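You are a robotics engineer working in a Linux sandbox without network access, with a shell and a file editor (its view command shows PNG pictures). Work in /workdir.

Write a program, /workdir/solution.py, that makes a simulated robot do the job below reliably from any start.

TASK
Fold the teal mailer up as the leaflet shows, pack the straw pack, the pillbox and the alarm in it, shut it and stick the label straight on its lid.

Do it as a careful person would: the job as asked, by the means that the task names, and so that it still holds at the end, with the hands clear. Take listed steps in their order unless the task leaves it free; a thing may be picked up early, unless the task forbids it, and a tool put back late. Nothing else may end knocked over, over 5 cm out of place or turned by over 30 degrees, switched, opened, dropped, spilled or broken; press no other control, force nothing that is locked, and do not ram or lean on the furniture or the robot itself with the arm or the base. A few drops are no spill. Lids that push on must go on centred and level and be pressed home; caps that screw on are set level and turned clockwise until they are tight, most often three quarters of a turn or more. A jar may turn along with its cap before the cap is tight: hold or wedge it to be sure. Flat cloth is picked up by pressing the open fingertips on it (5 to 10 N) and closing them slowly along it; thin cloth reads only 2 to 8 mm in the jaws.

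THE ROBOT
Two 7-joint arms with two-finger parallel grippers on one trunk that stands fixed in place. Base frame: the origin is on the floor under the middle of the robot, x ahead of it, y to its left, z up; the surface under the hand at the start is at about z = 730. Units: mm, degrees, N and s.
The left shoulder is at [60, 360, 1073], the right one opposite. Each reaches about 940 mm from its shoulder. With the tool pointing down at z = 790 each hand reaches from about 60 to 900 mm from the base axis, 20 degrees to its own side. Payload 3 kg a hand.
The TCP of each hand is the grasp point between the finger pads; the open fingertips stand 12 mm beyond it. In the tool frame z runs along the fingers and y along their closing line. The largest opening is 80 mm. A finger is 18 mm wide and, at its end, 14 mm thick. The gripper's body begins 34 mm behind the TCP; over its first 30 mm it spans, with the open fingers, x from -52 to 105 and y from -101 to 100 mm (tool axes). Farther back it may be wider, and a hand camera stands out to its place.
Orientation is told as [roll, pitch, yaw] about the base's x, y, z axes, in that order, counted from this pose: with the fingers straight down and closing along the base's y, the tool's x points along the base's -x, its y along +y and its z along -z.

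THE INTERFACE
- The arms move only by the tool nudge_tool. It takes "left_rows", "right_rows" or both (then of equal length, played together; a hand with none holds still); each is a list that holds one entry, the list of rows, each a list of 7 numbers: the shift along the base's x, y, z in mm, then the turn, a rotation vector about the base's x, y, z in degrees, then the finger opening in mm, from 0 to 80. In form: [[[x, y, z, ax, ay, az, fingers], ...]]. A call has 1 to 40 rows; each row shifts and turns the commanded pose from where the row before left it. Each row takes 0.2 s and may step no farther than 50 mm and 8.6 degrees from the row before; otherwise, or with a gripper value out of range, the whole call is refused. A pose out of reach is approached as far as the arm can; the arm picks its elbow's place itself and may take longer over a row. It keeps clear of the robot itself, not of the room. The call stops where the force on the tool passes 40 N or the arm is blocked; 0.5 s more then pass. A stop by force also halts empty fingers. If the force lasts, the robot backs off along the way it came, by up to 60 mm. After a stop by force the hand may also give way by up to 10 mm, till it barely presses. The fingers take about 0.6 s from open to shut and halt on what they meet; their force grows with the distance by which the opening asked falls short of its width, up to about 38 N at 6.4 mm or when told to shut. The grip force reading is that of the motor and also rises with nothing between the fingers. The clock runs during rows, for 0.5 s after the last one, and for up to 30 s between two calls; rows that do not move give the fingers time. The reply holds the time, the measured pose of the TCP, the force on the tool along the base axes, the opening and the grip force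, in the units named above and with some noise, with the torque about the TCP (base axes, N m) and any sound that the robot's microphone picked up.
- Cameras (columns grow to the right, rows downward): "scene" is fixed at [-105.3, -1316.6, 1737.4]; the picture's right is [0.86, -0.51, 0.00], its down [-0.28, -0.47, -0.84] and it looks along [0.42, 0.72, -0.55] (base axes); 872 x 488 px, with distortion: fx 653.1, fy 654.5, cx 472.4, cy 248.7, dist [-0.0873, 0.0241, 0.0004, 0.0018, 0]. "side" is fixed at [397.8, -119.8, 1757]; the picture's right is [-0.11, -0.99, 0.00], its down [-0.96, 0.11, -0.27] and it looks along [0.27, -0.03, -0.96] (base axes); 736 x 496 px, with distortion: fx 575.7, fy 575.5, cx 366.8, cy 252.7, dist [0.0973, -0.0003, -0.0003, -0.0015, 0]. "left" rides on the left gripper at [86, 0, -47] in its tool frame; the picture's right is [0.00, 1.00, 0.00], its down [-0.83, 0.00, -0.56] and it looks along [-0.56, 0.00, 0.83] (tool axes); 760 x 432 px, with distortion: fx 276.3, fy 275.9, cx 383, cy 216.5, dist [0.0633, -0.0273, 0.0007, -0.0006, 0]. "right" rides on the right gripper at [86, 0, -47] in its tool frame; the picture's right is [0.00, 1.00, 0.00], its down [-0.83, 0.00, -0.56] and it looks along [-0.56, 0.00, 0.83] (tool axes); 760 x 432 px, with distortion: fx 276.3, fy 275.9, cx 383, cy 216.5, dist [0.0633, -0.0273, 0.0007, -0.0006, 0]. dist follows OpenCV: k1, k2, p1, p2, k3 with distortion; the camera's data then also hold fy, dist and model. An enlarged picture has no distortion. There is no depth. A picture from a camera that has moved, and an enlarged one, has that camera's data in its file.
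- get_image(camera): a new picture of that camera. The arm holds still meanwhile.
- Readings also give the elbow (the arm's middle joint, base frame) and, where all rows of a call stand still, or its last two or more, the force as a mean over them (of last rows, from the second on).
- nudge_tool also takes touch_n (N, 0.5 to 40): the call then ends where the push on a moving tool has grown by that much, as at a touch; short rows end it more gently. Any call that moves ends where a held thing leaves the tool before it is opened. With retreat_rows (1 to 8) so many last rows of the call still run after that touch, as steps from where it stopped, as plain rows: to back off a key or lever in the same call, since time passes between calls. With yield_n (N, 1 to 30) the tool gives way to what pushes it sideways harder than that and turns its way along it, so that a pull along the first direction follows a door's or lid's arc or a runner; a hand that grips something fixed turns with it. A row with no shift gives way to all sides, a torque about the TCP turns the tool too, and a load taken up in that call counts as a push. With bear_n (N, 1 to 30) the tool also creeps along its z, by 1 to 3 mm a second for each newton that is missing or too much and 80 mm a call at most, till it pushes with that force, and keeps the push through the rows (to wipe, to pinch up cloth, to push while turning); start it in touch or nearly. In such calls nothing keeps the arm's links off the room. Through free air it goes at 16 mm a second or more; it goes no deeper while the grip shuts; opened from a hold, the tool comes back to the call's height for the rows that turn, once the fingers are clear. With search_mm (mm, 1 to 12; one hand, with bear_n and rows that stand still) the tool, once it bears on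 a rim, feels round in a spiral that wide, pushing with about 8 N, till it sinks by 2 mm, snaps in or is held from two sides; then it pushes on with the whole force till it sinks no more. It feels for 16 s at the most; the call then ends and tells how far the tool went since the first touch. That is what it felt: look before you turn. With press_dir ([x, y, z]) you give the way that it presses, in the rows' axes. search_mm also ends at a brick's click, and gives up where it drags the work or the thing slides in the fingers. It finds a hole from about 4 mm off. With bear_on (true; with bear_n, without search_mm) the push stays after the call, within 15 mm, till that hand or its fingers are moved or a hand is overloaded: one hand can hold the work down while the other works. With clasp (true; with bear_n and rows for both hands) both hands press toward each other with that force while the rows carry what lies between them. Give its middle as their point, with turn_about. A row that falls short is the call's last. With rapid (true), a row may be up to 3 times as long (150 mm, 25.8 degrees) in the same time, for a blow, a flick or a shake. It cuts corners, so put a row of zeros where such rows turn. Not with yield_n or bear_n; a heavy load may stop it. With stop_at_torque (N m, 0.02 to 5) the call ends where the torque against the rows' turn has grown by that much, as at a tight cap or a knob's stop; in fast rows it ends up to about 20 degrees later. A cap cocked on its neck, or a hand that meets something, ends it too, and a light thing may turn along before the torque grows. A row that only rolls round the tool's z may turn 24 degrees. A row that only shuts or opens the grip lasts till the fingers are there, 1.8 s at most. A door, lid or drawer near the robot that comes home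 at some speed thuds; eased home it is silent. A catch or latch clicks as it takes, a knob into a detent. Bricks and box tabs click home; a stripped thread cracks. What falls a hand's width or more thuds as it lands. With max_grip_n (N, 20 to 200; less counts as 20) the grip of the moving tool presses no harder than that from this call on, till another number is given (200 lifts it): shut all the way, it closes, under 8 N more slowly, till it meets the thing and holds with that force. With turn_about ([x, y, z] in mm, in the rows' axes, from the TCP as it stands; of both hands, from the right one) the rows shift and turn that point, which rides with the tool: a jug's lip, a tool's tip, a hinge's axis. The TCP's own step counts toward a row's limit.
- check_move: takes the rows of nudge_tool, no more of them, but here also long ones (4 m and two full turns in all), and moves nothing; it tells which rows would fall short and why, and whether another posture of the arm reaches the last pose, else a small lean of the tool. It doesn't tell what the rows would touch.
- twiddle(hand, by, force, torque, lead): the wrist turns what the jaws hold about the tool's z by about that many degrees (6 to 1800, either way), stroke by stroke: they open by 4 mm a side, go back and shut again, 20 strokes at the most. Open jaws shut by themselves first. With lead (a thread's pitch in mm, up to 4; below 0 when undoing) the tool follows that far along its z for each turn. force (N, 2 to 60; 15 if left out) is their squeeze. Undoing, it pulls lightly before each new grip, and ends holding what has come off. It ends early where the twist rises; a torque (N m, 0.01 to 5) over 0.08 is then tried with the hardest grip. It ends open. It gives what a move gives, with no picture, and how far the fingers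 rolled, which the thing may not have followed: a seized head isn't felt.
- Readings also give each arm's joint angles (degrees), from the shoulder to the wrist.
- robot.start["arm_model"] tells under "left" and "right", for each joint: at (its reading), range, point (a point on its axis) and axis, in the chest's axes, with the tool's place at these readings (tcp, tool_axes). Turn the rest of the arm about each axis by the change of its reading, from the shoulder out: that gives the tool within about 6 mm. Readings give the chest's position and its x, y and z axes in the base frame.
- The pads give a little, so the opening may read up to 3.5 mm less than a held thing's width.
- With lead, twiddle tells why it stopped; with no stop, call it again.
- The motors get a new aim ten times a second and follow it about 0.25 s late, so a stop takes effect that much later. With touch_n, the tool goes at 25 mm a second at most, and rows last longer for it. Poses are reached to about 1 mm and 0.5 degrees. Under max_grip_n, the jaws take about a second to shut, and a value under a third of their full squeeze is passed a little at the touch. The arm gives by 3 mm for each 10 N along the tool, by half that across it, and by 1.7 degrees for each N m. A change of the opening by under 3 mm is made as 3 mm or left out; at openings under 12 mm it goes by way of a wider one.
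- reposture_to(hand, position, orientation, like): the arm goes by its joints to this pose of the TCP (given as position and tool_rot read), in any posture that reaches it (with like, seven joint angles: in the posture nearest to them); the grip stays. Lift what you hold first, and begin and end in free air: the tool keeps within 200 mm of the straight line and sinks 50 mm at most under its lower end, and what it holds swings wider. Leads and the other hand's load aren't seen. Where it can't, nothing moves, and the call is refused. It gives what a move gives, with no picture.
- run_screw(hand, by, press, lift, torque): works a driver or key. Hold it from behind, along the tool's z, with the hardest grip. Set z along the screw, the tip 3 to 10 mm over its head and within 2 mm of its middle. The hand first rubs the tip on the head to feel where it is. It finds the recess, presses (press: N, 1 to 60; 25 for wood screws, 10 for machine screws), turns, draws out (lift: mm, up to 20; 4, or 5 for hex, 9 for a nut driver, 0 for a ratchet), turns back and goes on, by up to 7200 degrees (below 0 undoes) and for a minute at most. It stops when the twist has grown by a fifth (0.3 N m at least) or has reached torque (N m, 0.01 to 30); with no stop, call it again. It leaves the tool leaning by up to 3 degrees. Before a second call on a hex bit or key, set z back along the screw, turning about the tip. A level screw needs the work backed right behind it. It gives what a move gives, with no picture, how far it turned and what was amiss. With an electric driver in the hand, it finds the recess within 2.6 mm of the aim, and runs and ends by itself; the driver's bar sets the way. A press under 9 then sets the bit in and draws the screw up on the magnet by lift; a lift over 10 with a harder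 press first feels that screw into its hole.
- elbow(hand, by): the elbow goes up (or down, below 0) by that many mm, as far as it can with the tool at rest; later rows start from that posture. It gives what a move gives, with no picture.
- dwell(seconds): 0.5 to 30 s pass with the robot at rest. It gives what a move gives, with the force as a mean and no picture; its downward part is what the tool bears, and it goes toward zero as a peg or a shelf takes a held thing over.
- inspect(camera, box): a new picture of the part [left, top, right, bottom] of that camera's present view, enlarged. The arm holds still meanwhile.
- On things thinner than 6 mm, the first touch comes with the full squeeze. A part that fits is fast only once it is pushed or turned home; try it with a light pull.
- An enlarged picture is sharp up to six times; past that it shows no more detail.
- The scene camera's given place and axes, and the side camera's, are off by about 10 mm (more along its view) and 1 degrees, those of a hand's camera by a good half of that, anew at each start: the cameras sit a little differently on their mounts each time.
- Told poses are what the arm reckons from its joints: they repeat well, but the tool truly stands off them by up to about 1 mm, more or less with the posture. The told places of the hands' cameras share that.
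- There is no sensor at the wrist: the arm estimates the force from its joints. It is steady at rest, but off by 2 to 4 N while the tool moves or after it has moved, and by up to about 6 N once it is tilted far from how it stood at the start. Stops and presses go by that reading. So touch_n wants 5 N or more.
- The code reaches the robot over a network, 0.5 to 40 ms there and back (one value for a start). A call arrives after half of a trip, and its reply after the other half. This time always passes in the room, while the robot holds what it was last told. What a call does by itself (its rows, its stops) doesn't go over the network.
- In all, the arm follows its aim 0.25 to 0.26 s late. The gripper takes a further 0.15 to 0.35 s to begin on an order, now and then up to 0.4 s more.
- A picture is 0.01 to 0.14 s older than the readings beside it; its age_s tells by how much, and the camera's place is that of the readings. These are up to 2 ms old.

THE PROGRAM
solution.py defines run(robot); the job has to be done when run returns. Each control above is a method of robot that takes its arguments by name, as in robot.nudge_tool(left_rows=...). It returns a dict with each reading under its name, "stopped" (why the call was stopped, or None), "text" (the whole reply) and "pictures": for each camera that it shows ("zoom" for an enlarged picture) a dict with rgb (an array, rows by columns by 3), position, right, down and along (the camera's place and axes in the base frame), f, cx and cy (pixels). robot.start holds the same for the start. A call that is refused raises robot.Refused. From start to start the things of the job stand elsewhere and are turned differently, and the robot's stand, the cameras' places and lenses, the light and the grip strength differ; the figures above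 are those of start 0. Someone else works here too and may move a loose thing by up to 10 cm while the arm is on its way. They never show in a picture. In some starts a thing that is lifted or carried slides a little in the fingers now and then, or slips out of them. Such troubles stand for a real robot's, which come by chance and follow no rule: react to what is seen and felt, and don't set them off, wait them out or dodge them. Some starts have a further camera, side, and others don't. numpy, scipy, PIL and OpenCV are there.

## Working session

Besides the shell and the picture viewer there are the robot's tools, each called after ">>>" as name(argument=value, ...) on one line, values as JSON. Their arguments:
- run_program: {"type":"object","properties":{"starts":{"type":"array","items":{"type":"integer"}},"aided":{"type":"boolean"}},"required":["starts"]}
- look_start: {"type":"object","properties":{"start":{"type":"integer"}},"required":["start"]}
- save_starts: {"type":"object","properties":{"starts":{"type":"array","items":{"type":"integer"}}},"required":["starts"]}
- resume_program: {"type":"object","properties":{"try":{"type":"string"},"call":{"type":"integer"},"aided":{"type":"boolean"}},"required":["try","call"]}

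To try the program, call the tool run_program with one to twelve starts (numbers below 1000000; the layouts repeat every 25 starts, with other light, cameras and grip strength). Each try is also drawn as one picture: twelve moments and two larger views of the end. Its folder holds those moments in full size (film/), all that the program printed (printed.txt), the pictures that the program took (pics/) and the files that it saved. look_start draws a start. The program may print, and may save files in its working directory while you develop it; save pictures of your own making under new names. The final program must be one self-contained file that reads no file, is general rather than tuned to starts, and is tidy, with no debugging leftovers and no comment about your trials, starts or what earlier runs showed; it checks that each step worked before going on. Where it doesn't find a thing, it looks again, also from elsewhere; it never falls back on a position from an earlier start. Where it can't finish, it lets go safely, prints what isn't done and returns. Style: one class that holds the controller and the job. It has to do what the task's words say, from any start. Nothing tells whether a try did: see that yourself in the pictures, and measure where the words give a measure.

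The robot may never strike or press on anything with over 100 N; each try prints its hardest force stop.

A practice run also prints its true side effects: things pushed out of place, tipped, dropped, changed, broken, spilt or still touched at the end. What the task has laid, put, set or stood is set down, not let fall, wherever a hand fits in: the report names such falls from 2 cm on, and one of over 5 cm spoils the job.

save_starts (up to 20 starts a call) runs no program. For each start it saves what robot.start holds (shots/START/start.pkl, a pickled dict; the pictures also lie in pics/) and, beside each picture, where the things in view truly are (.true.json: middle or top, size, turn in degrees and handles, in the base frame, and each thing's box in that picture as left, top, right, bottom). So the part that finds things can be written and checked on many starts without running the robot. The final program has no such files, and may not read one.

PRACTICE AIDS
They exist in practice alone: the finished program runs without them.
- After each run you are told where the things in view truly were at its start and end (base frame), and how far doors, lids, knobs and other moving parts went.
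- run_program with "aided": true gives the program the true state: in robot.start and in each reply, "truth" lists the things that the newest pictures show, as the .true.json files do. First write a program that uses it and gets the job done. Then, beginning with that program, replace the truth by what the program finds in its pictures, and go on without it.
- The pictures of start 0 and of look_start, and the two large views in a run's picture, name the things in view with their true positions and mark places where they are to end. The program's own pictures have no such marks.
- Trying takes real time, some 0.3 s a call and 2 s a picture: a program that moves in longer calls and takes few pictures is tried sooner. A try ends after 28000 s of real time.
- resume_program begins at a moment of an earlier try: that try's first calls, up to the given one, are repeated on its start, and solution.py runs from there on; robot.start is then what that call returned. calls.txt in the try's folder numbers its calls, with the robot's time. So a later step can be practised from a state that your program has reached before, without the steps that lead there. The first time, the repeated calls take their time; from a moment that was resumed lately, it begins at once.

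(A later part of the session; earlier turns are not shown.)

>>> run_program(starts=[2,10,11,13,14,15,17,18], aided=true)

```text
start 2: the program ran to its end; ended at 1251 s after 571 calls; force stops 0; side effects: none; picture: runs/079_start2/film.png
truly, at the start (base frame, mm): teal mailer middle [550.0, -129.0, 731.0], turned -91.0 degrees; straw pack middle [551.0, 356.0, 738.0], turned 20.0 degrees; teal mailer inside top [554.0, -129.0, 733.0], turned -91.0 degrees; pillbox middle [744.0, 181.0, 738.0], turned -162.0 degrees; alarm middle [861.0, 8.0, 737.0], turned 115.0 degrees; label middle [613.0, -456.0, 805.0], turned -78.0 degrees; teal mailer right front ear middle [468.0, -241.0, 731.0], turned to -0.0 degrees (shut 90.0, open 0.0); teal mailer right outer wall middle [549.0, -254.0, 731.0], turned to -0.0 degrees (shut 90.0, open 0.0); teal mailer right wall top middle [549.0, -289.0, 731.0], turned to -0.0 degrees (shut 90.0, open 0.0); teal mailer right inner wall middle [549.0, -323.0, 731.0], turned to -0.0 degrees (shut 90.0, open 0.0); teal mailer front wall middle [468.0, -129.0, 731.0], turned to 0.0 degrees (shut 90.0, open 0.0); teal mailer right back ear middle [631.0, -243.0, 731.0], turned to 0.0 degrees (shut 90.0, open 0.0); teal mailer left inner wall middle [552.0, 64.0, 731.0], turned to -0.0 degrees (shut 90.0, open 0.0); teal mailer left wall top middle [552.0, 31.0, 731.0], turned to -0.0 degrees (shut 90.0, open 0.0); teal mailer back wall middle [634.0, -130.0, 731.0], turned to -0.0 degrees (shut 90.0, open 0.0); teal mailer left outer wall middle [552.0, -4.0, 731.0], turned to -0.0 degrees (shut 90.0, open 0.0)
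truly, at the end (base frame, mm): teal mailer middle [501.0, 58.0, 731.0], turned -89.0 degrees; straw pack middle [506.0, 59.0, 741.0], turned 91.0 degrees; teal mailer inside top [505.0, 59.0, 733.0], turned -89.0 degrees; pillbox middle [504.0, 62.0, 757.0], turned -89.0 degrees; alarm middle [502.0, 61.0, 772.0], turned -89.0 degrees; label middle [503.0, 39.0, 794.0], turned -89.0 degrees; teal mailer left wall top middle [499.0, 149.0, 794.0], turned to 90.6 degrees (shut 90.0, open 0.0); teal mailer right wall top middle [503.0, -32.0, 794.0], turned to 93.3 degrees (shut 90.0, open 0.0); teal mailer left lid wing middle [501.0, 139.0, 769.0], turned to 94.2 degrees (shut 90.0, open 0.0); teal mailer left outer wall middle [499.0, 152.0, 763.0], turned to 89.6 degrees (shut 90.0, open 0.0); teal mailer right lid wing middle [504.0, -22.0, 769.0], turned to 94.3 degrees (shut 90.0, open 0.0); teal mailer right outer wall middle [503.0, -35.0, 763.0], turned to 89.6 degrees (shut 90.0, open 0.0); teal mailer left inner wall middle [499.0, 145.0, 764.0], turned to 88.7 degrees (shut 90.0, open 0.0); teal mailer right inner wall middle [502.0, -28.0, 763.0], turned to 86.1 degrees (shut 90.0, open 0.0); teal mailer left front ear middle [470.0, 148.0, 762.0], turned to 89.4 degrees (shut 90.0, open 0.0); teal mailer left back ear middle [527.0, 149.0, 761.0], turned to 89.5 degrees (shut 90.0, open 0.0)
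truly, parts that move: teal mailer right front ear turns from 90 (shut) to 0 (open) degrees: -0 at the start, -13.9 to 157.5 on the way, 89.4 at the end; teal mailer right outer wall turns from 90 (shut) to 0 (open) degrees: -0 at the start, -0.2 to 90.5 on the way, 89.6 at the end; teal mailer right wall top turns from 90 (shut) to 0 (open) degrees: -0 at the start, -0 to 93.5 on the way, 93.3 at the end; teal mailer right inner wall turns from 90 (shut) to 0 (open) degrees: -0 at the start, -0 to 118.6 on the way, 86.1 at the end; teal mailer front wall turns from 90 (shut) to 0 (open) degrees: 0 at the start, 0 to 141.6 on the way, 89.3 at the end; teal mailer right back ear turns from 90 (shut) to 0 (open) degrees: 0 at the start, -9.5 to 150.2 on the way, 89.5 at the end; teal mailer left inner wall turns from 90 (shut) to 0 (open) degrees: -0 at the start, -0 to 106.9 on the way, 88.7 at the end; teal mailer left wall top turns from 90 (shut) to 0 (open) degrees: -0 at the start, -0 to 97.8 on the way, 90.6 at the end
The mailer is folded, packed, shut and labelled.

start 10: the program ran to its end; ended at 1278 s after 617 calls; force stops 0; side effects: kit label on the floor; picture: runs/079_start10/film.png
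truly, at the start (base frame, mm): teal mailer middle [584.0, 60.0, 731.0], turned 38.0 degrees; straw pack middle [685.0, 277.0, 738.0], turned 12.0 degrees; teal mailer inside top [581.0, 63.0, 733.0], turned 38.0 degrees; pillbox middle [901.0, 338.0, 738.0], turned 41.0 degrees; alarm middle [520.0, 407.0, 737.0], turned 91.0 degrees; label middle [815.0, -351.0, 805.0], turned -69.0 degrees; teal mailer right lid wing middle [564.0, 254.0, 731.0], turned to 0.0 degrees (shut 90.0, open 0.0); teal mailer left front ear middle [546.0, -74.0, 731.0], turned to -0.0 degrees (shut 90.0, open 0.0); teal mailer tuck flap middle [433.0, 249.0, 731.0], turned to -0.0 degrees (shut 90.0, open 0.0); teal mailer front wall middle [635.0, -5.0, 731.0], turned to 0.0 degrees (shut 90.0, open 0.0); teal mailer lid middle [481.0, 189.0, 731.0], turned to -0.0 degrees (shut 90.0, open 0.0); label feeder middle [855.0, -335.0, 767.0], turned -69.0 degrees; teal mailer right back ear middle [621.0, 194.0, 731.0], turned to 0.0 degrees (shut 90.0, open 0.0); teal mailer left outer wall middle [486.0, -18.0, 731.0], turned to -0.0 degrees (shut 90.0, open 0.0); teal mailer left wall top middle [458.0, -40.0, 731.0], turned to -0.0 degrees (shut 90.0, open 0.0); teal mailer right front ear middle [722.0, 66.0, 731.0], turned to -0.0 degrees (shut 90.0, open 0.0)
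truly, at the end (base frame, mm): teal mailer middle [500.0, 57.0, 731.0], turned -91.0 degrees; straw pack middle [505.0, 56.0, 741.0], turned 89.0 degrees; teal mailer inside top [504.0, 57.0, 733.0], turned -91.0 degrees; pillbox middle [504.0, 58.0, 757.0], turned 89.0 degrees; alarm middle [503.0, 69.0, 772.0], turned 89.0 degrees; label middle [359.0, 109.0, 0.0], turned -50.0 degrees; teal mailer right wall top middle [499.0, -33.0, 794.0], turned to 93.4 degrees (shut 90.0, open 0.0); teal mailer left wall top middle [501.0, 147.0, 794.0], turned to 91.7 degrees (shut 90.0, open 0.0); teal mailer right lid wing middle [501.0, -24.0, 769.0], turned to 93.3 degrees (shut 90.0, open 0.0); teal mailer left lid wing middle [503.0, 138.0, 769.0], turned to 93.3 degrees (shut 90.0, open 0.0); teal mailer right outer wall middle [499.0, -36.0, 763.0], turned to 89.6 degrees (shut 90.0, open 0.0); teal mailer left outer wall middle [501.0, 151.0, 763.0], turned to 89.6 degrees (shut 90.0, open 0.0); teal mailer left inner wall middle [501.0, 143.0, 764.0], turned to 87.6 degrees (shut 90.0, open 0.0); teal mailer right inner wall middle [499.0, -29.0, 763.0], turned to 85.9 degrees (shut 90.0, open 0.0); teal mailer left front ear middle [472.0, 147.0, 762.0], turned to 89.4 degrees (shut 90.0, open 0.0); teal mailer right front ear middle [470.0, -33.0, 762.0], turned to 89.4 degrees (shut 90.0, open 0.0)
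truly, parts that move: teal mailer right lid wing turns from 90 (shut) to 0 (open) degrees: 0 at the start, -0.8 to 157.6 on the way, 93.3 at the end; teal mailer left front ear turns from 90 (shut) to 0 (open) degrees: -0 at the start, -20.3 to 153.3 on the way, 89.4 at the end; teal mailer tuck flap turns from 90 (shut) to 0 (open) degrees: -0 at the start, -0.2 to 118.2 on the way, 88.1 at the end; teal mailer front wall turns from 90 (shut) to 0 (open) degrees: 0 at the start, 0 to 143.7 on the way, 89.4 at the end; teal mailer lid turns from 90 (shut) to 0 (open) degrees: -0 at the start, -101.1 to 91.5 on the way, 91.5 at the end; teal mailer right back ear turns from 90 (shut) to 0 (open) degrees: 0 at the start, -11.6 to 150.1 on the way, 89.5 at the end; teal mailer left outer wall turns from 90 (shut) to 0 (open) degrees: -0 at the start, -0.4 to 90.4 on the way, 89.6 at the end; teal mailer left wall top turns from 90 (shut) to 0 (open) degrees: -0 at the start, -0 to 97.4 on the way, 91.7 at the end
Interrupted: the alarm could not be made out
Interrupted: the label is not in sight
Interrupted: the label is not in sight
Gave up (no success in 2 tries). Not done: stick the label on; smooth the label down.

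start 11: the program ran to its end; ended at 1179 s after 542 calls; force stops 0; side effects: none; picture: runs/079_start11/film.png
truly, at the start (base frame, mm): teal mailer middle [584.0, -30.0, 731.0], turned -89.0 degrees; straw pack middle [722.0, 229.0, 738.0], turned 163.0 degrees; teal mailer inside top [588.0, -30.0, 733.0], turned -89.0 degrees; pillbox middle [552.0, 312.0, 738.0], turned 36.0 degrees; alarm middle [846.0, 254.0, 737.0], turned -127.0 degrees; label middle [789.0, -319.0, 805.0], turned -95.0 degrees; teal mailer left inner wall middle [581.0, 164.0, 731.0], turned to -0.0 degrees (shut 90.0, open 0.0); teal mailer left wall top middle [581.0, 130.0, 731.0], turned to -0.0 degrees (shut 90.0, open 0.0); teal mailer left outer wall middle [582.0, 95.0, 731.0], turned to -0.0 degrees (shut 90.0, open 0.0); teal mailer right front ear middle [505.0, -144.0, 731.0], turned to -0.0 degrees (shut 90.0, open 0.0); teal mailer right outer wall middle [587.0, -155.0, 731.0], turned to -0.0 degrees (shut 90.0, open 0.0); teal mailer right wall top middle [587.0, -190.0, 731.0], turned to -0.0 degrees (shut 90.0, open 0.0); teal mailer right inner wall middle [588.0, -224.0, 731.0], turned to -0.0 degrees (shut 90.0, open 0.0); teal mailer left back ear middle [664.0, 84.0, 731.0], turned to 0.0 degrees (shut 90.0, open 0.0); teal mailer left front ear middle [501.0, 81.0, 731.0], turned to -0.0 degrees (shut 90.0, open 0.0); teal mailer front wall middle [502.0, -31.0, 731.0], turned to 0.0 degrees (shut 90.0, open 0.0)
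truly, at the end (base frame, mm): teal mailer middle [501.0, 56.0, 731.0], turned -89.0 degrees; straw pack middle [506.0, 59.0, 741.0], turned 90.0 degrees; teal mailer inside top [505.0, 56.0, 733.0], turned -89.0 degrees; pillbox middle [506.0, 56.0, 757.0], turned 91.0 degrees; alarm middle [503.0, 57.0, 772.0], turned -89.0 degrees; label middle [504.0, 35.0, 794.0], turned -89.0 degrees; teal mailer right wall top middle [502.0, -35.0, 794.0], turned to 93.6 degrees (shut 90.0, open 0.0); teal mailer left wall top middle [500.0, 146.0, 794.0], turned to 90.7 degrees (shut 90.0, open 0.0); teal mailer right lid wing middle [504.0, -25.0, 769.0], turned to 94.5 degrees (shut 90.0, open 0.0); teal mailer left lid wing middle [502.0, 136.0, 769.0], turned to 93.4 degrees (shut 90.0, open 0.0); teal mailer right outer wall middle [502.0, -38.0, 763.0], turned to 89.6 degrees (shut 90.0, open 0.0); teal mailer left outer wall middle [500.0, 149.0, 763.0], turned to 89.6 degrees (shut 90.0, open 0.0); teal mailer right inner wall middle [502.0, -31.0, 763.0], turned to 85.8 degrees (shut 90.0, open 0.0); teal mailer left inner wall middle [500.0, 142.0, 764.0], turned to 88.7 degrees (shut 90.0, open 0.0); teal mailer right back ear middle [531.0, -34.0, 761.0], turned to 89.5 degrees (shut 90.0, open 0.0); teal mailer left front ear middle [471.0, 145.0, 762.0], turned to 89.4 degrees (shut 90.0, open 0.0)
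truly, parts that move: teal mailer left inner wall turns from 90 (shut) to 0 (open) degrees: -0 at the start, -0 to 107.9 on the way, 88.7 at the end; teal mailer left wall top turns from 90 (shut) to 0 (open) degrees: -0 at the start, -0 to 97.9 on the way, 90.7 at the end; teal mailer left outer wall turns from 90 (shut) to 0 (open) degrees: -0 at the start, -0.1 to 90.4 on the way, 89.6 at the end; teal mailer right front ear turns from 90 (shut) to 0 (open) degrees: -0 at the start, -16.1 to 156.2 on the way, 89.4 at the end; teal mailer right outer wall turns from 90 (shut) to 0 (open) degrees: -0 at the start, -0.1 to 90.5 on the way, 89.6 at the end; teal mailer right wall top turns from 90 (shut) to 0 (open) degrees: -0 at the start, -0 to 94.2 on the way, 93.6 at the end; teal mailer right inner wall turns from 90 (shut) to 0 (open) degrees: -0 at the start, -0 to 118.3 on the way, 85.8 at the end; teal mailer left back ear turns from 90 (shut) to 0 (open) degrees: 0 at the start, -21.8 to 148.2 on the way, 89.5 at the end
The mailer is folded, packed, shut and labelled.

start 13: the program ran to its end; ended at 1252 s after 596 calls; force stops 0; side effects: none; picture: runs/079_start13/film.png
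truly, at the start (base frame, mm): teal mailer middle [496.0, 11.0, 731.0], turned -124.0 degrees; straw pack middle [755.0, 403.0, 738.0], turned 114.0 degrees; teal mailer inside top [499.0, 9.0, 733.0], turned -124.0 degrees; pillbox middle [619.0, 270.0, 738.0], turned -148.0 degrees; alarm middle [588.0, 453.0, 737.0], turned -144.0 degrees; label middle [709.0, -368.0, 805.0], turned -95.0 degrees; teal mailer left inner wall middle [605.0, 171.0, 731.0], turned to -0.0 degrees (shut 90.0, open 0.0); teal mailer left wall top middle [586.0, 143.0, 731.0], turned to -0.0 degrees (shut 90.0, open 0.0); teal mailer right lid wing middle [573.0, -168.0, 731.0], turned to 0.0 degrees (shut 90.0, open 0.0); teal mailer right back ear middle [500.0, -128.0, 731.0], turned to 0.0 degrees (shut 90.0, open 0.0); teal mailer left front ear middle [492.0, 150.0, 731.0], turned to -0.0 degrees (shut 90.0, open 0.0); teal mailer lid middle [632.0, -82.0, 731.0], turned to -0.0 degrees (shut 90.0, open 0.0); teal mailer back wall middle [565.0, -36.0, 731.0], turned to -0.0 degrees (shut 90.0, open 0.0); teal mailer left outer wall middle [567.0, 114.0, 731.0], turned to -0.0 degrees (shut 90.0, open 0.0); teal mailer right outer wall middle [426.0, -92.0, 731.0], turned to -0.0 degrees (shut 90.0, open 0.0); teal mailer tuck flap middle [696.0, -125.0, 731.0], turned to -0.0 degrees (shut 90.0, open 0.0)
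truly, at the end (base frame, mm): teal mailer middle [487.0, -2.0, 731.0], turned -90.0 degrees; straw pack middle [492.0, -2.0, 741.0], turned 90.0 degrees; teal mailer inside top [491.0, -2.0, 733.0], turned -90.0 degrees; pillbox middle [491.0, -3.0, 757.0], turned -88.0 degrees; label middle [487.0, -21.0, 794.0], turned -89.0 degrees; teal mailer right wall top middle [487.0, -92.0, 794.0], turned to 93.9 degrees (shut 90.0, open 0.0); teal mailer left wall top middle [486.0, 88.0, 794.0], turned to 90.9 degrees (shut 90.0, open 0.0); teal mailer right lid wing middle [489.0, -82.0, 769.0], turned to 93.9 degrees (shut 90.0, open 0.0); teal mailer right outer wall middle [487.0, -96.0, 763.0], turned to 89.6 degrees (shut 90.0, open 0.0); teal mailer left lid wing middle [488.0, 78.0, 769.0], turned to 94.1 degrees (shut 90.0, open 0.0); teal mailer left outer wall middle [486.0, 91.0, 763.0], turned to 89.6 degrees (shut 90.0, open 0.0); teal mailer right inner wall middle [487.0, -88.0, 763.0], turned to 85.4 degrees (shut 90.0, open 0.0); teal mailer left inner wall middle [486.0, 84.0, 764.0], turned to 88.4 degrees (shut 90.0, open 0.0); teal mailer right front ear middle [458.0, -92.0, 762.0], turned to 89.5 degrees (shut 90.0, open 0.0); teal mailer right back ear middle [515.0, -92.0, 761.0], turned to 89.5 degrees (shut 90.0, open 0.0); teal mailer left front ear middle [457.0, 88.0, 762.0], turned to 89.4 degrees (shut 90.0, open 0.0)
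truly, parts that move: teal mailer left inner wall turns from 90 (shut) to 0 (open) degrees: -0 at the start, -0 to 103.3 on the way, 88.4 at the end; teal mailer left wall top turns from 90 (shut) to 0 (open) degrees: -0 at the start, -0 to 97.6 on the way, 90.9 at the end; teal mailer right lid wing turns from 90 (shut) to 0 (open) degrees: 0 at the start, -1.4 to 158.3 on the way, 93.9 at the end; teal mailer right back ear turns from 90 (shut) to 0 (open) degrees: 0 at the start, -8.3 to 150.6 on the way, 89.5 at the end; teal mailer left front ear turns from 90 (shut) to 0 (open) degrees: -0 at the start, -19.1 to 154.5 on the way, 89.4 at the end; teal mailer lid turns from 90 (shut) to 0 (open) degrees: -0 at the start, -100.4 to 91.5 on the way, 91.5 at the end; teal mailer back wall turns from 90 (shut) to 0 (open) degrees: -0 at the start, -0 to 145.2 on the way, 91.1 at the end; teal mailer left outer wall turns from 90 (shut) to 0 (open) degrees: -0 at the start, -0.1 to 90.4 on the way, 89.6 at the end
Interrupted: the item slipped out of the fingers
The mailer is folded, packed, shut and labelled.

start 14: the program ran to its end; ended at 750 s after 335 calls; force stops 0; side effects: kit box front is still touched; picture: runs/079_start14/film.png
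truly, at the start (base frame, mm): teal mailer middle [599.0, -141.0, 731.0], turned -115.0 degrees; straw pack middle [626.0, 282.0, 738.0], turned -100.0 degrees; teal mailer inside top [602.0, -143.0, 733.0], turned -115.0 degrees; pillbox middle [787.0, 292.0, 738.0], turned -89.0 degrees; alarm middle [536.0, 232.0, 737.0], turned -85.0 degrees; label middle [841.0, -440.0, 805.0], turned -112.0 degrees; teal mailer right outer wall middle [545.0, -254.0, 731.0], turned to -0.0 degrees (shut 90.0, open 0.0); teal mailer right wall top middle [530.0, -285.0, 731.0], turned to -0.0 degrees (shut 90.0, open 0.0); teal mailer right back ear middle [624.0, -278.0, 731.0], turned to 0.0 degrees (shut 90.0, open 0.0); teal mailer right inner wall middle [516.0, -316.0, 731.0], turned to -0.0 degrees (shut 90.0, open 0.0); teal mailer right front ear middle [477.0, -208.0, 731.0], turned to -0.0 degrees (shut 90.0, open 0.0); teal mailer back wall middle [674.0, -177.0, 731.0], turned to -0.0 degrees (shut 90.0, open 0.0); teal mailer front wall middle [524.0, -106.0, 731.0], turned to 0.0 degrees (shut 90.0, open 0.0); teal mailer right lid wing middle [702.0, -306.0, 731.0], turned to 0.0 degrees (shut 90.0, open 0.0); teal mailer lid middle [747.0, -211.0, 731.0], turned to -0.0 degrees (shut 90.0, open 0.0); teal mailer left outer wall middle [652.0, -28.0, 731.0], turned to -0.0 degrees (shut 90.0, open 0.0)
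truly, at the end (base frame, mm): teal mailer middle [490.0, -128.0, 932.0], turned -81.0 degrees; straw pack middle [657.0, 333.0, 738.0], turned -90.0 degrees; teal mailer inside top [493.0, -130.0, 929.0], turned -81.0 degrees; pillbox middle [787.0, 292.0, 738.0], turned -89.0 degrees; alarm middle [536.0, 232.0, 737.0], turned -85.0 degrees; label middle [841.0, -440.0, 805.0], turned -112.0 degrees; teal mailer front wall middle [512.0, -96.0, 979.0], turned to 89.2 degrees (shut 90.0, open 0.0); teal mailer right front ear middle [526.0, -184.0, 1006.0], turned to 89.4 degrees (shut 90.0, open 0.0); teal mailer right inner wall middle [533.0, -195.0, 979.0], turned to 89.0 degrees (shut 90.0, open 0.0); teal mailer right outer wall middle [533.0, -201.0, 982.0], turned to 89.6 degrees (shut 90.0, open 0.0); teal mailer right wall top middle [563.0, -192.0, 984.0], turned to 90.3 degrees (shut 90.0, open 0.0); teal mailer right back ear middle [537.0, -213.0, 956.0], turned to 89.4 degrees (shut 90.0, open 0.0); teal mailer back wall middle [531.0, -147.0, 890.0], turned to 89.4 degrees (shut 90.0, open 0.0); teal mailer left front ear middle [503.0, -31.0, 914.0], turned to 89.4 degrees (shut 90.0, open 0.0); teal mailer left outer wall middle [509.0, -42.0, 887.0], turned to 89.6 degrees (shut 90.0, open 0.0); teal mailer left wall top middle [540.0, -39.0, 892.0], turned to 91.7 degrees (shut 90.0, open 0.0)
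truly, parts that move: teal mailer right outer wall turns from 90 (shut) to 0 (open) degrees: -0 at the start, -0.1 to 90.4 on the way, 89.6 at the end; teal mailer right wall top turns from 90 (shut) to 0 (open) degrees: -0 at the start, -0 to 91.5 on the way, 90.3 at the end; teal mailer right back ear turns from 90 (shut) to 0 (open) degrees: 0 at the start, -7.1 to 152.1 on the way, 89.4 at the end; teal mailer right inner wall turns from 90 (shut) to 0 (open) degrees: -0 at the start, -0 to 116.1 on the way, 89 at the end; teal mailer right front ear turns from 90 (shut) to 0 (open) degrees: -0 at the start, -18 to 154.5 on the way, 89.4 at the end; teal mailer back wall turns from 90 (shut) to 0 (open) degrees: -0 at the start, -0 to 144.5 on the way, 89.4 at the end; teal mailer front wall turns from 90 (shut) to 0 (open) degrees: 0 at the start, 0 to 142.9 on the way, 89.2 at the end; teal mailer right lid wing turns from 90 (shut) to 0 (open) degrees: 0 at the start, -1.4 to 1.3 on the way, -1.1 at the end
Interrupted: the mailer does not look as it should
Gave up (the mailer does not look as it should). Not done: fold the tuck flap; fold the right wing; fold the left wing; pack the straw pack; pack the pillbox; pack the alarm; raise the lid; shut the lid; stick the label on; smooth the label down.

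start 15: the program ran to its end; ended at 1248 s after 598 calls; force stops 0; side effects: none; picture: runs/079_start15/film.png
truly, at the start (base frame, mm): teal mailer middle [604.0, -161.0, 731.0], turned -55.0 degrees; straw pack middle [567.0, 152.0, 738.0], turned -108.0 degrees; teal mailer inside top [607.0, -159.0, 733.0], turned -55.0 degrees; pillbox middle [705.0, 313.0, 738.0], turned 95.0 degrees; alarm middle [606.0, 299.0, 737.0], turned 109.0 degrees; label middle [676.0, -501.0, 805.0], turned -65.0 degrees; teal mailer left inner wall middle [493.0, -2.0, 731.0], turned to -0.0 degrees (shut 90.0, open 0.0); teal mailer left wall top middle [512.0, -30.0, 731.0], turned to -0.0 degrees (shut 90.0, open 0.0); teal mailer left back ear middle [606.0, -22.0, 731.0], turned to 0.0 degrees (shut 90.0, open 0.0); teal mailer left outer wall middle [532.0, -59.0, 731.0], turned to -0.0 degrees (shut 90.0, open 0.0); teal mailer front wall middle [536.0, -208.0, 731.0], turned to 0.0 degrees (shut 90.0, open 0.0); teal mailer left lid wing middle [678.0, 19.0, 731.0], turned to 0.0 degrees (shut 90.0, open 0.0); teal mailer right front ear middle [602.0, -300.0, 731.0], turned to -0.0 degrees (shut 90.0, open 0.0); teal mailer left front ear middle [473.0, -116.0, 731.0], turned to -0.0 degrees (shut 90.0, open 0.0); teal mailer right outer wall middle [676.0, -263.0, 731.0], turned to -0.0 degrees (shut 90.0, open 0.0); teal mailer right wall top middle [696.0, -292.0, 731.0], turned to -0.0 degrees (shut 90.0, open 0.0)
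truly, at the end (base frame, mm): teal mailer middle [477.0, -2.0, 731.0], turned -90.0 degrees; straw pack middle [482.0, -1.0, 741.0], turned -91.0 degrees; teal mailer inside top [481.0, -2.0, 733.0], turned -90.0 degrees; pillbox middle [481.0, -2.0, 757.0], turned 89.0 degrees; alarm middle [480.0, -1.0, 772.0], turned 89.0 degrees; label middle [479.0, -22.0, 794.0], turned -90.0 degrees; teal mailer right wall top middle [476.0, -92.0, 794.0], turned to 93.7 degrees (shut 90.0, open 0.0); teal mailer left wall top middle [477.0, 88.0, 794.0], turned to 91.1 degrees (shut 90.0, open 0.0); teal mailer right lid wing middle [478.0, -83.0, 769.0], turned to 93.7 degrees (shut 90.0, open 0.0); teal mailer right outer wall middle [476.0, -96.0, 763.0], turned to 89.6 degrees (shut 90.0, open 0.0); teal mailer left lid wing middle [479.0, 78.0, 769.0], turned to 94.0 degrees (shut 90.0, open 0.0); teal mailer left outer wall middle [477.0, 91.0, 763.0], turned to 89.6 degrees (shut 90.0, open 0.0); teal mailer right inner wall middle [476.0, -88.0, 763.0], turned to 85.6 degrees (shut 90.0, open 0.0); teal mailer left inner wall middle [477.0, 84.0, 764.0], turned to 88.2 degrees (shut 90.0, open 0.0); teal mailer right front ear middle [447.0, -92.0, 762.0], turned to 89.5 degrees (shut 90.0, open 0.0); teal mailer right back ear middle [504.0, -92.0, 761.0], turned to 89.5 degrees (shut 90.0, open 0.0)
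truly, parts that move: teal mailer left inner wall turns from 90 (shut) to 0 (open) degrees: -0 at the start, -0 to 106 on the way, 88.2 at the end; teal mailer left wall top turns from 90 (shut) to 0 (open) degrees: -0 at the start, -0 to 97.9 on the way, 91.1 at the end; teal mailer left back ear turns from 90 (shut) to 0 (open) degrees: 0 at the start, -23.5 to 147.6 on the way, 89.5 at the end; teal mailer left outer wall turns from 90 (shut) to 0 (open) degrees: -0 at the start, -0.1 to 90.4 on the way, 89.6 at the end; teal mailer front wall turns from 90 (shut) to 0 (open) degrees: 0 at the start, -0.1 to 142.9 on the way, 89.3 at the end; teal mailer left lid wing turns from 90 (shut) to 0 (open) degrees: 0 at the start, -2.4 to 157.8 on the way, 94 at the end; teal mailer right front ear turns from 90 (shut) to 0 (open) degrees: -0 at the start, -18 to 153.3 on the way, 89.5 at the end; teal mailer left front ear turns from 90 (shut) to 0 (open) degrees: -0 at the start, -18 to 155 on the way, 89.5 at the end
Interrupted: the item slipped out of the fingers
The mailer is folded, packed, shut and labelled.

start 17: the program ran to its end; ended at 1269 s after 594 calls; force stops 0; side effects: none; picture: runs/079_start17/film.png
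truly, at the start (base frame, mm): teal mailer middle [469.0, -168.0, 731.0], turned -135.0 degrees; straw pack middle [446.0, 132.0, 738.0], turned -14.0 degrees; teal mailer inside top [472.0, -171.0, 733.0], turned -135.0 degrees; pillbox middle [647.0, 236.0, 738.0], turned 92.0 degrees; alarm middle [611.0, 102.0, 737.0], turned 12.0 degrees; label middle [529.0, -496.0, 805.0], turned -121.0 degrees; teal mailer tuck flap middle [642.0, -338.0, 731.0], turned to -0.0 degrees (shut 90.0, open 0.0); teal mailer lid middle [586.0, -283.0, 731.0], turned to -0.0 degrees (shut 90.0, open 0.0); teal mailer right lid wing middle [513.0, -358.0, 731.0], turned to 0.0 degrees (shut 90.0, open 0.0); teal mailer back wall middle [529.0, -226.0, 731.0], turned to -0.0 degrees (shut 90.0, open 0.0); teal mailer left lid wing middle [660.0, -208.0, 731.0], turned to 0.0 degrees (shut 90.0, open 0.0); label feeder middle [566.0, -518.0, 767.0], turned -121.0 degrees; teal mailer right back ear middle [448.0, -305.0, 731.0], turned to 0.0 degrees (shut 90.0, open 0.0); teal mailer left back ear middle [606.0, -145.0, 731.0], turned to 0.0 degrees (shut 90.0, open 0.0); teal mailer right outer wall middle [382.0, -257.0, 731.0], turned to -0.0 degrees (shut 90.0, open 0.0); teal mailer right wall top middle [357.0, -282.0, 731.0], turned to -0.0 degrees (shut 90.0, open 0.0)
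truly, at the end (base frame, mm): teal mailer middle [485.0, -3.0, 731.0], turned -88.0 degrees; straw pack middle [491.0, -2.0, 741.0], turned 92.0 degrees; teal mailer inside top [489.0, -3.0, 733.0], turned -88.0 degrees; pillbox middle [490.0, -3.0, 757.0], turned 91.0 degrees; alarm middle [488.0, 0.0, 772.0], turned 91.0 degrees; label middle [487.0, -24.0, 794.0], turned -88.0 degrees; teal mailer right wall top middle [488.0, -94.0, 794.0], turned to 93.6 degrees (shut 90.0, open 0.0); teal mailer left wall top middle [483.0, 87.0, 794.0], turned to 90.6 degrees (shut 90.0, open 0.0); teal mailer right lid wing middle [489.0, -84.0, 769.0], turned to 93.9 degrees (shut 90.0, open 0.0); teal mailer left lid wing middle [485.0, 79.0, 769.0], turned to 90.0 degrees (shut 90.0, open 0.0); teal mailer right outer wall middle [488.0, -97.0, 763.0], turned to 89.6 degrees (shut 90.0, open 0.0); teal mailer left outer wall middle [483.0, 90.0, 763.0], turned to 89.6 degrees (shut 90.0, open 0.0); teal mailer right inner wall middle [488.0, -90.0, 763.0], turned to 85.7 degrees (shut 90.0, open 0.0); teal mailer left inner wall middle [483.0, 83.0, 764.0], turned to 88.8 degrees (shut 90.0, open 0.0); teal mailer right front ear middle [459.0, -94.0, 762.0], turned to 89.5 degrees (shut 90.0, open 0.0); teal mailer right back ear middle [516.0, -93.0, 761.0], turned to 89.5 degrees (shut 90.0, open 0.0)
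truly, parts that move: teal mailer tuck flap turns from 90 (shut) to 0 (open) degrees: -0 at the start, -0.8 to 118.3 on the way, 88.1 at the end; teal mailer lid turns from 90 (shut) to 0 (open) degrees: -0 at the start, -102.2 to 91.5 on the way, 91.5 at the end; teal mailer right lid wing turns from 90 (shut) to 0 (open) degrees: 0 at the start, -1.2 to 159.1 on the way, 93.9 at the end; teal mailer back wall turns from 90 (shut) to 0 (open) degrees: -0 at the start, -0 to 148.2 on the way, 91.1 at the end; teal mailer left lid wing turns from 90 (shut) to 0 (open) degrees: 0 at the start, -1.4 to 157.8 on the way, 90 at the end; teal mailer right back ear turns from 90 (shut) to 0 (open) degrees: 0 at the start, -13.1 to 150.7 on the way, 89.5 at the end; teal mailer left back ear turns from 90 (shut) to 0 (open) degrees: 0 at the start, -27.8 to 149.6 on the way, 89.5 at the end; teal mailer right outer wall turns from 90 (shut) to 0 (open) degrees: -0 at the start, -0.1 to 90.5 on the way, 89.6 at the end
Interrupted: the item slipped out of the fingers
The mailer is folded, packed, shut and labelled.

start 18: the program ran to its end; ended at 1200 s after 549 calls; force stops 0; side effects: none; picture: runs/079_start18/film.png
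truly, at the start (base frame, mm): teal mailer middle [597.0, -168.0, 731.0], turned -60.0 degrees; straw pack middle [801.0, 202.0, 738.0], turned -72.0 degrees; teal mailer inside top [601.0, -166.0, 733.0], turned -60.0 degrees; pillbox middle [700.0, 149.0, 738.0], turned 67.0 degrees; alarm middle [449.0, 157.0, 737.0], turned 142.0 degrees; label middle [767.0, -469.0, 805.0], turned -101.0 degrees; teal mailer right front ear middle [583.0, -306.0, 731.0], turned to -0.0 degrees (shut 90.0, open 0.0); teal mailer front wall middle [526.0, -209.0, 731.0], turned to 0.0 degrees (shut 90.0, open 0.0); teal mailer right outer wall middle [659.0, -276.0, 731.0], turned to -0.0 degrees (shut 90.0, open 0.0); teal mailer right wall top middle [677.0, -307.0, 731.0], turned to -0.0 degrees (shut 90.0, open 0.0); teal mailer left front ear middle [471.0, -111.0, 731.0], turned to -0.0 degrees (shut 90.0, open 0.0); teal mailer right inner wall middle [694.0, -336.0, 731.0], turned to -0.0 degrees (shut 90.0, open 0.0); teal mailer right back ear middle [724.0, -225.0, 731.0], turned to 0.0 degrees (shut 90.0, open 0.0); teal mailer left outer wall middle [535.0, -59.0, 731.0], turned to -0.0 degrees (shut 90.0, open 0.0); teal mailer back wall middle [669.0, -126.0, 731.0], turned to -0.0 degrees (shut 90.0, open 0.0); teal mailer left wall top middle [518.0, -29.0, 731.0], turned to -0.0 degrees (shut 90.0, open 0.0)
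truly, at the end (base frame, mm): teal mailer middle [478.0, -2.0, 731.0], turned -89.0 degrees; straw pack middle [482.0, -1.0, 741.0], turned -90.0 degrees; teal mailer inside top [482.0, -2.0, 733.0], turned -89.0 degrees; pillbox middle [481.0, -2.0, 757.0], turned 89.0 degrees; alarm middle [479.0, 0.0, 772.0], turned 89.0 degrees; label middle [481.0, -25.0, 794.0], turned -89.0 degrees; teal mailer right wall top middle [479.0, -93.0, 794.0], turned to 93.9 degrees (shut 90.0, open 0.0); teal mailer left wall top middle [477.0, 88.0, 794.0], turned to 90.7 degrees (shut 90.0, open 0.0); teal mailer right lid wing middle [480.0, -83.0, 769.0], turned to 93.9 degrees (shut 90.0, open 0.0); teal mailer left lid wing middle [479.0, 78.0, 769.0], turned to 92.8 degrees (shut 90.0, open 0.0); teal mailer right outer wall middle [479.0, -96.0, 763.0], turned to 89.6 degrees (shut 90.0, open 0.0); teal mailer left outer wall middle [477.0, 91.0, 763.0], turned to 89.6 degrees (shut 90.0, open 0.0); teal mailer left inner wall middle [477.0, 84.0, 764.0], turned to 88.7 degrees (shut 90.0, open 0.0); teal mailer right inner wall middle [479.0, -89.0, 763.0], turned to 85.5 degrees (shut 90.0, open 0.0); teal mailer left front ear middle [448.0, 87.0, 762.0], turned to 89.4 degrees (shut 90.0, open 0.0); teal mailer left back ear middle [505.0, 88.0, 761.0], turned to 89.5 degrees (shut 90.0, open 0.0)
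truly, parts that move: teal mailer right front ear turns from 90 (shut) to 0 (open) degrees: -0 at the start, -17.1 to 154.7 on the way, 89.4 at the end; teal mailer front wall turns from 90 (shut) to 0 (open) degrees: 0 at the start, 0 to 142.6 on the way, 89.3 at the end; teal mailer right outer wall turns from 90 (shut) to 0 (open) degrees: -0 at the start, -0.1 to 90.4 on the way, 89.6 at the end; teal mailer right wall top turns from 90 (shut) to 0 (open) degrees: -0 at the start, -0 to 94.1 on the way, 93.9 at the end; teal mailer left front ear turns from 90 (shut) to 0 (open) degrees: -0 at the start, -17.1 to 157 on the way, 89.4 at the end; teal mailer right inner wall turns from 90 (shut) to 0 (open) degrees: -0 at the start, -0 to 118.5 on the way, 85.5 at the end; teal mailer right back ear turns from 90 (shut) to 0 (open) degrees: 0 at the start, -11.4 to 152.3 on the way, 89.5 at the end; teal mailer left outer wall turns from 90 (shut) to 0 (open) degrees: -0 at the start, -0.1 to 90.4 on the way, 89.6 at the end
The mailer is folded, packed, shut and labelled.
```

```bash
cd /workdir; ls runs | tail -20
```

```text
077_start16
077_start23
077_start6
077_start7
078_start0
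078_start10
078_start2
078_start23
078_start3
078_start4
078_start5
078_start9
079_start10
079_start11
079_start13
079_start14
079_start15
079_start17
079_start18
079_start2
```

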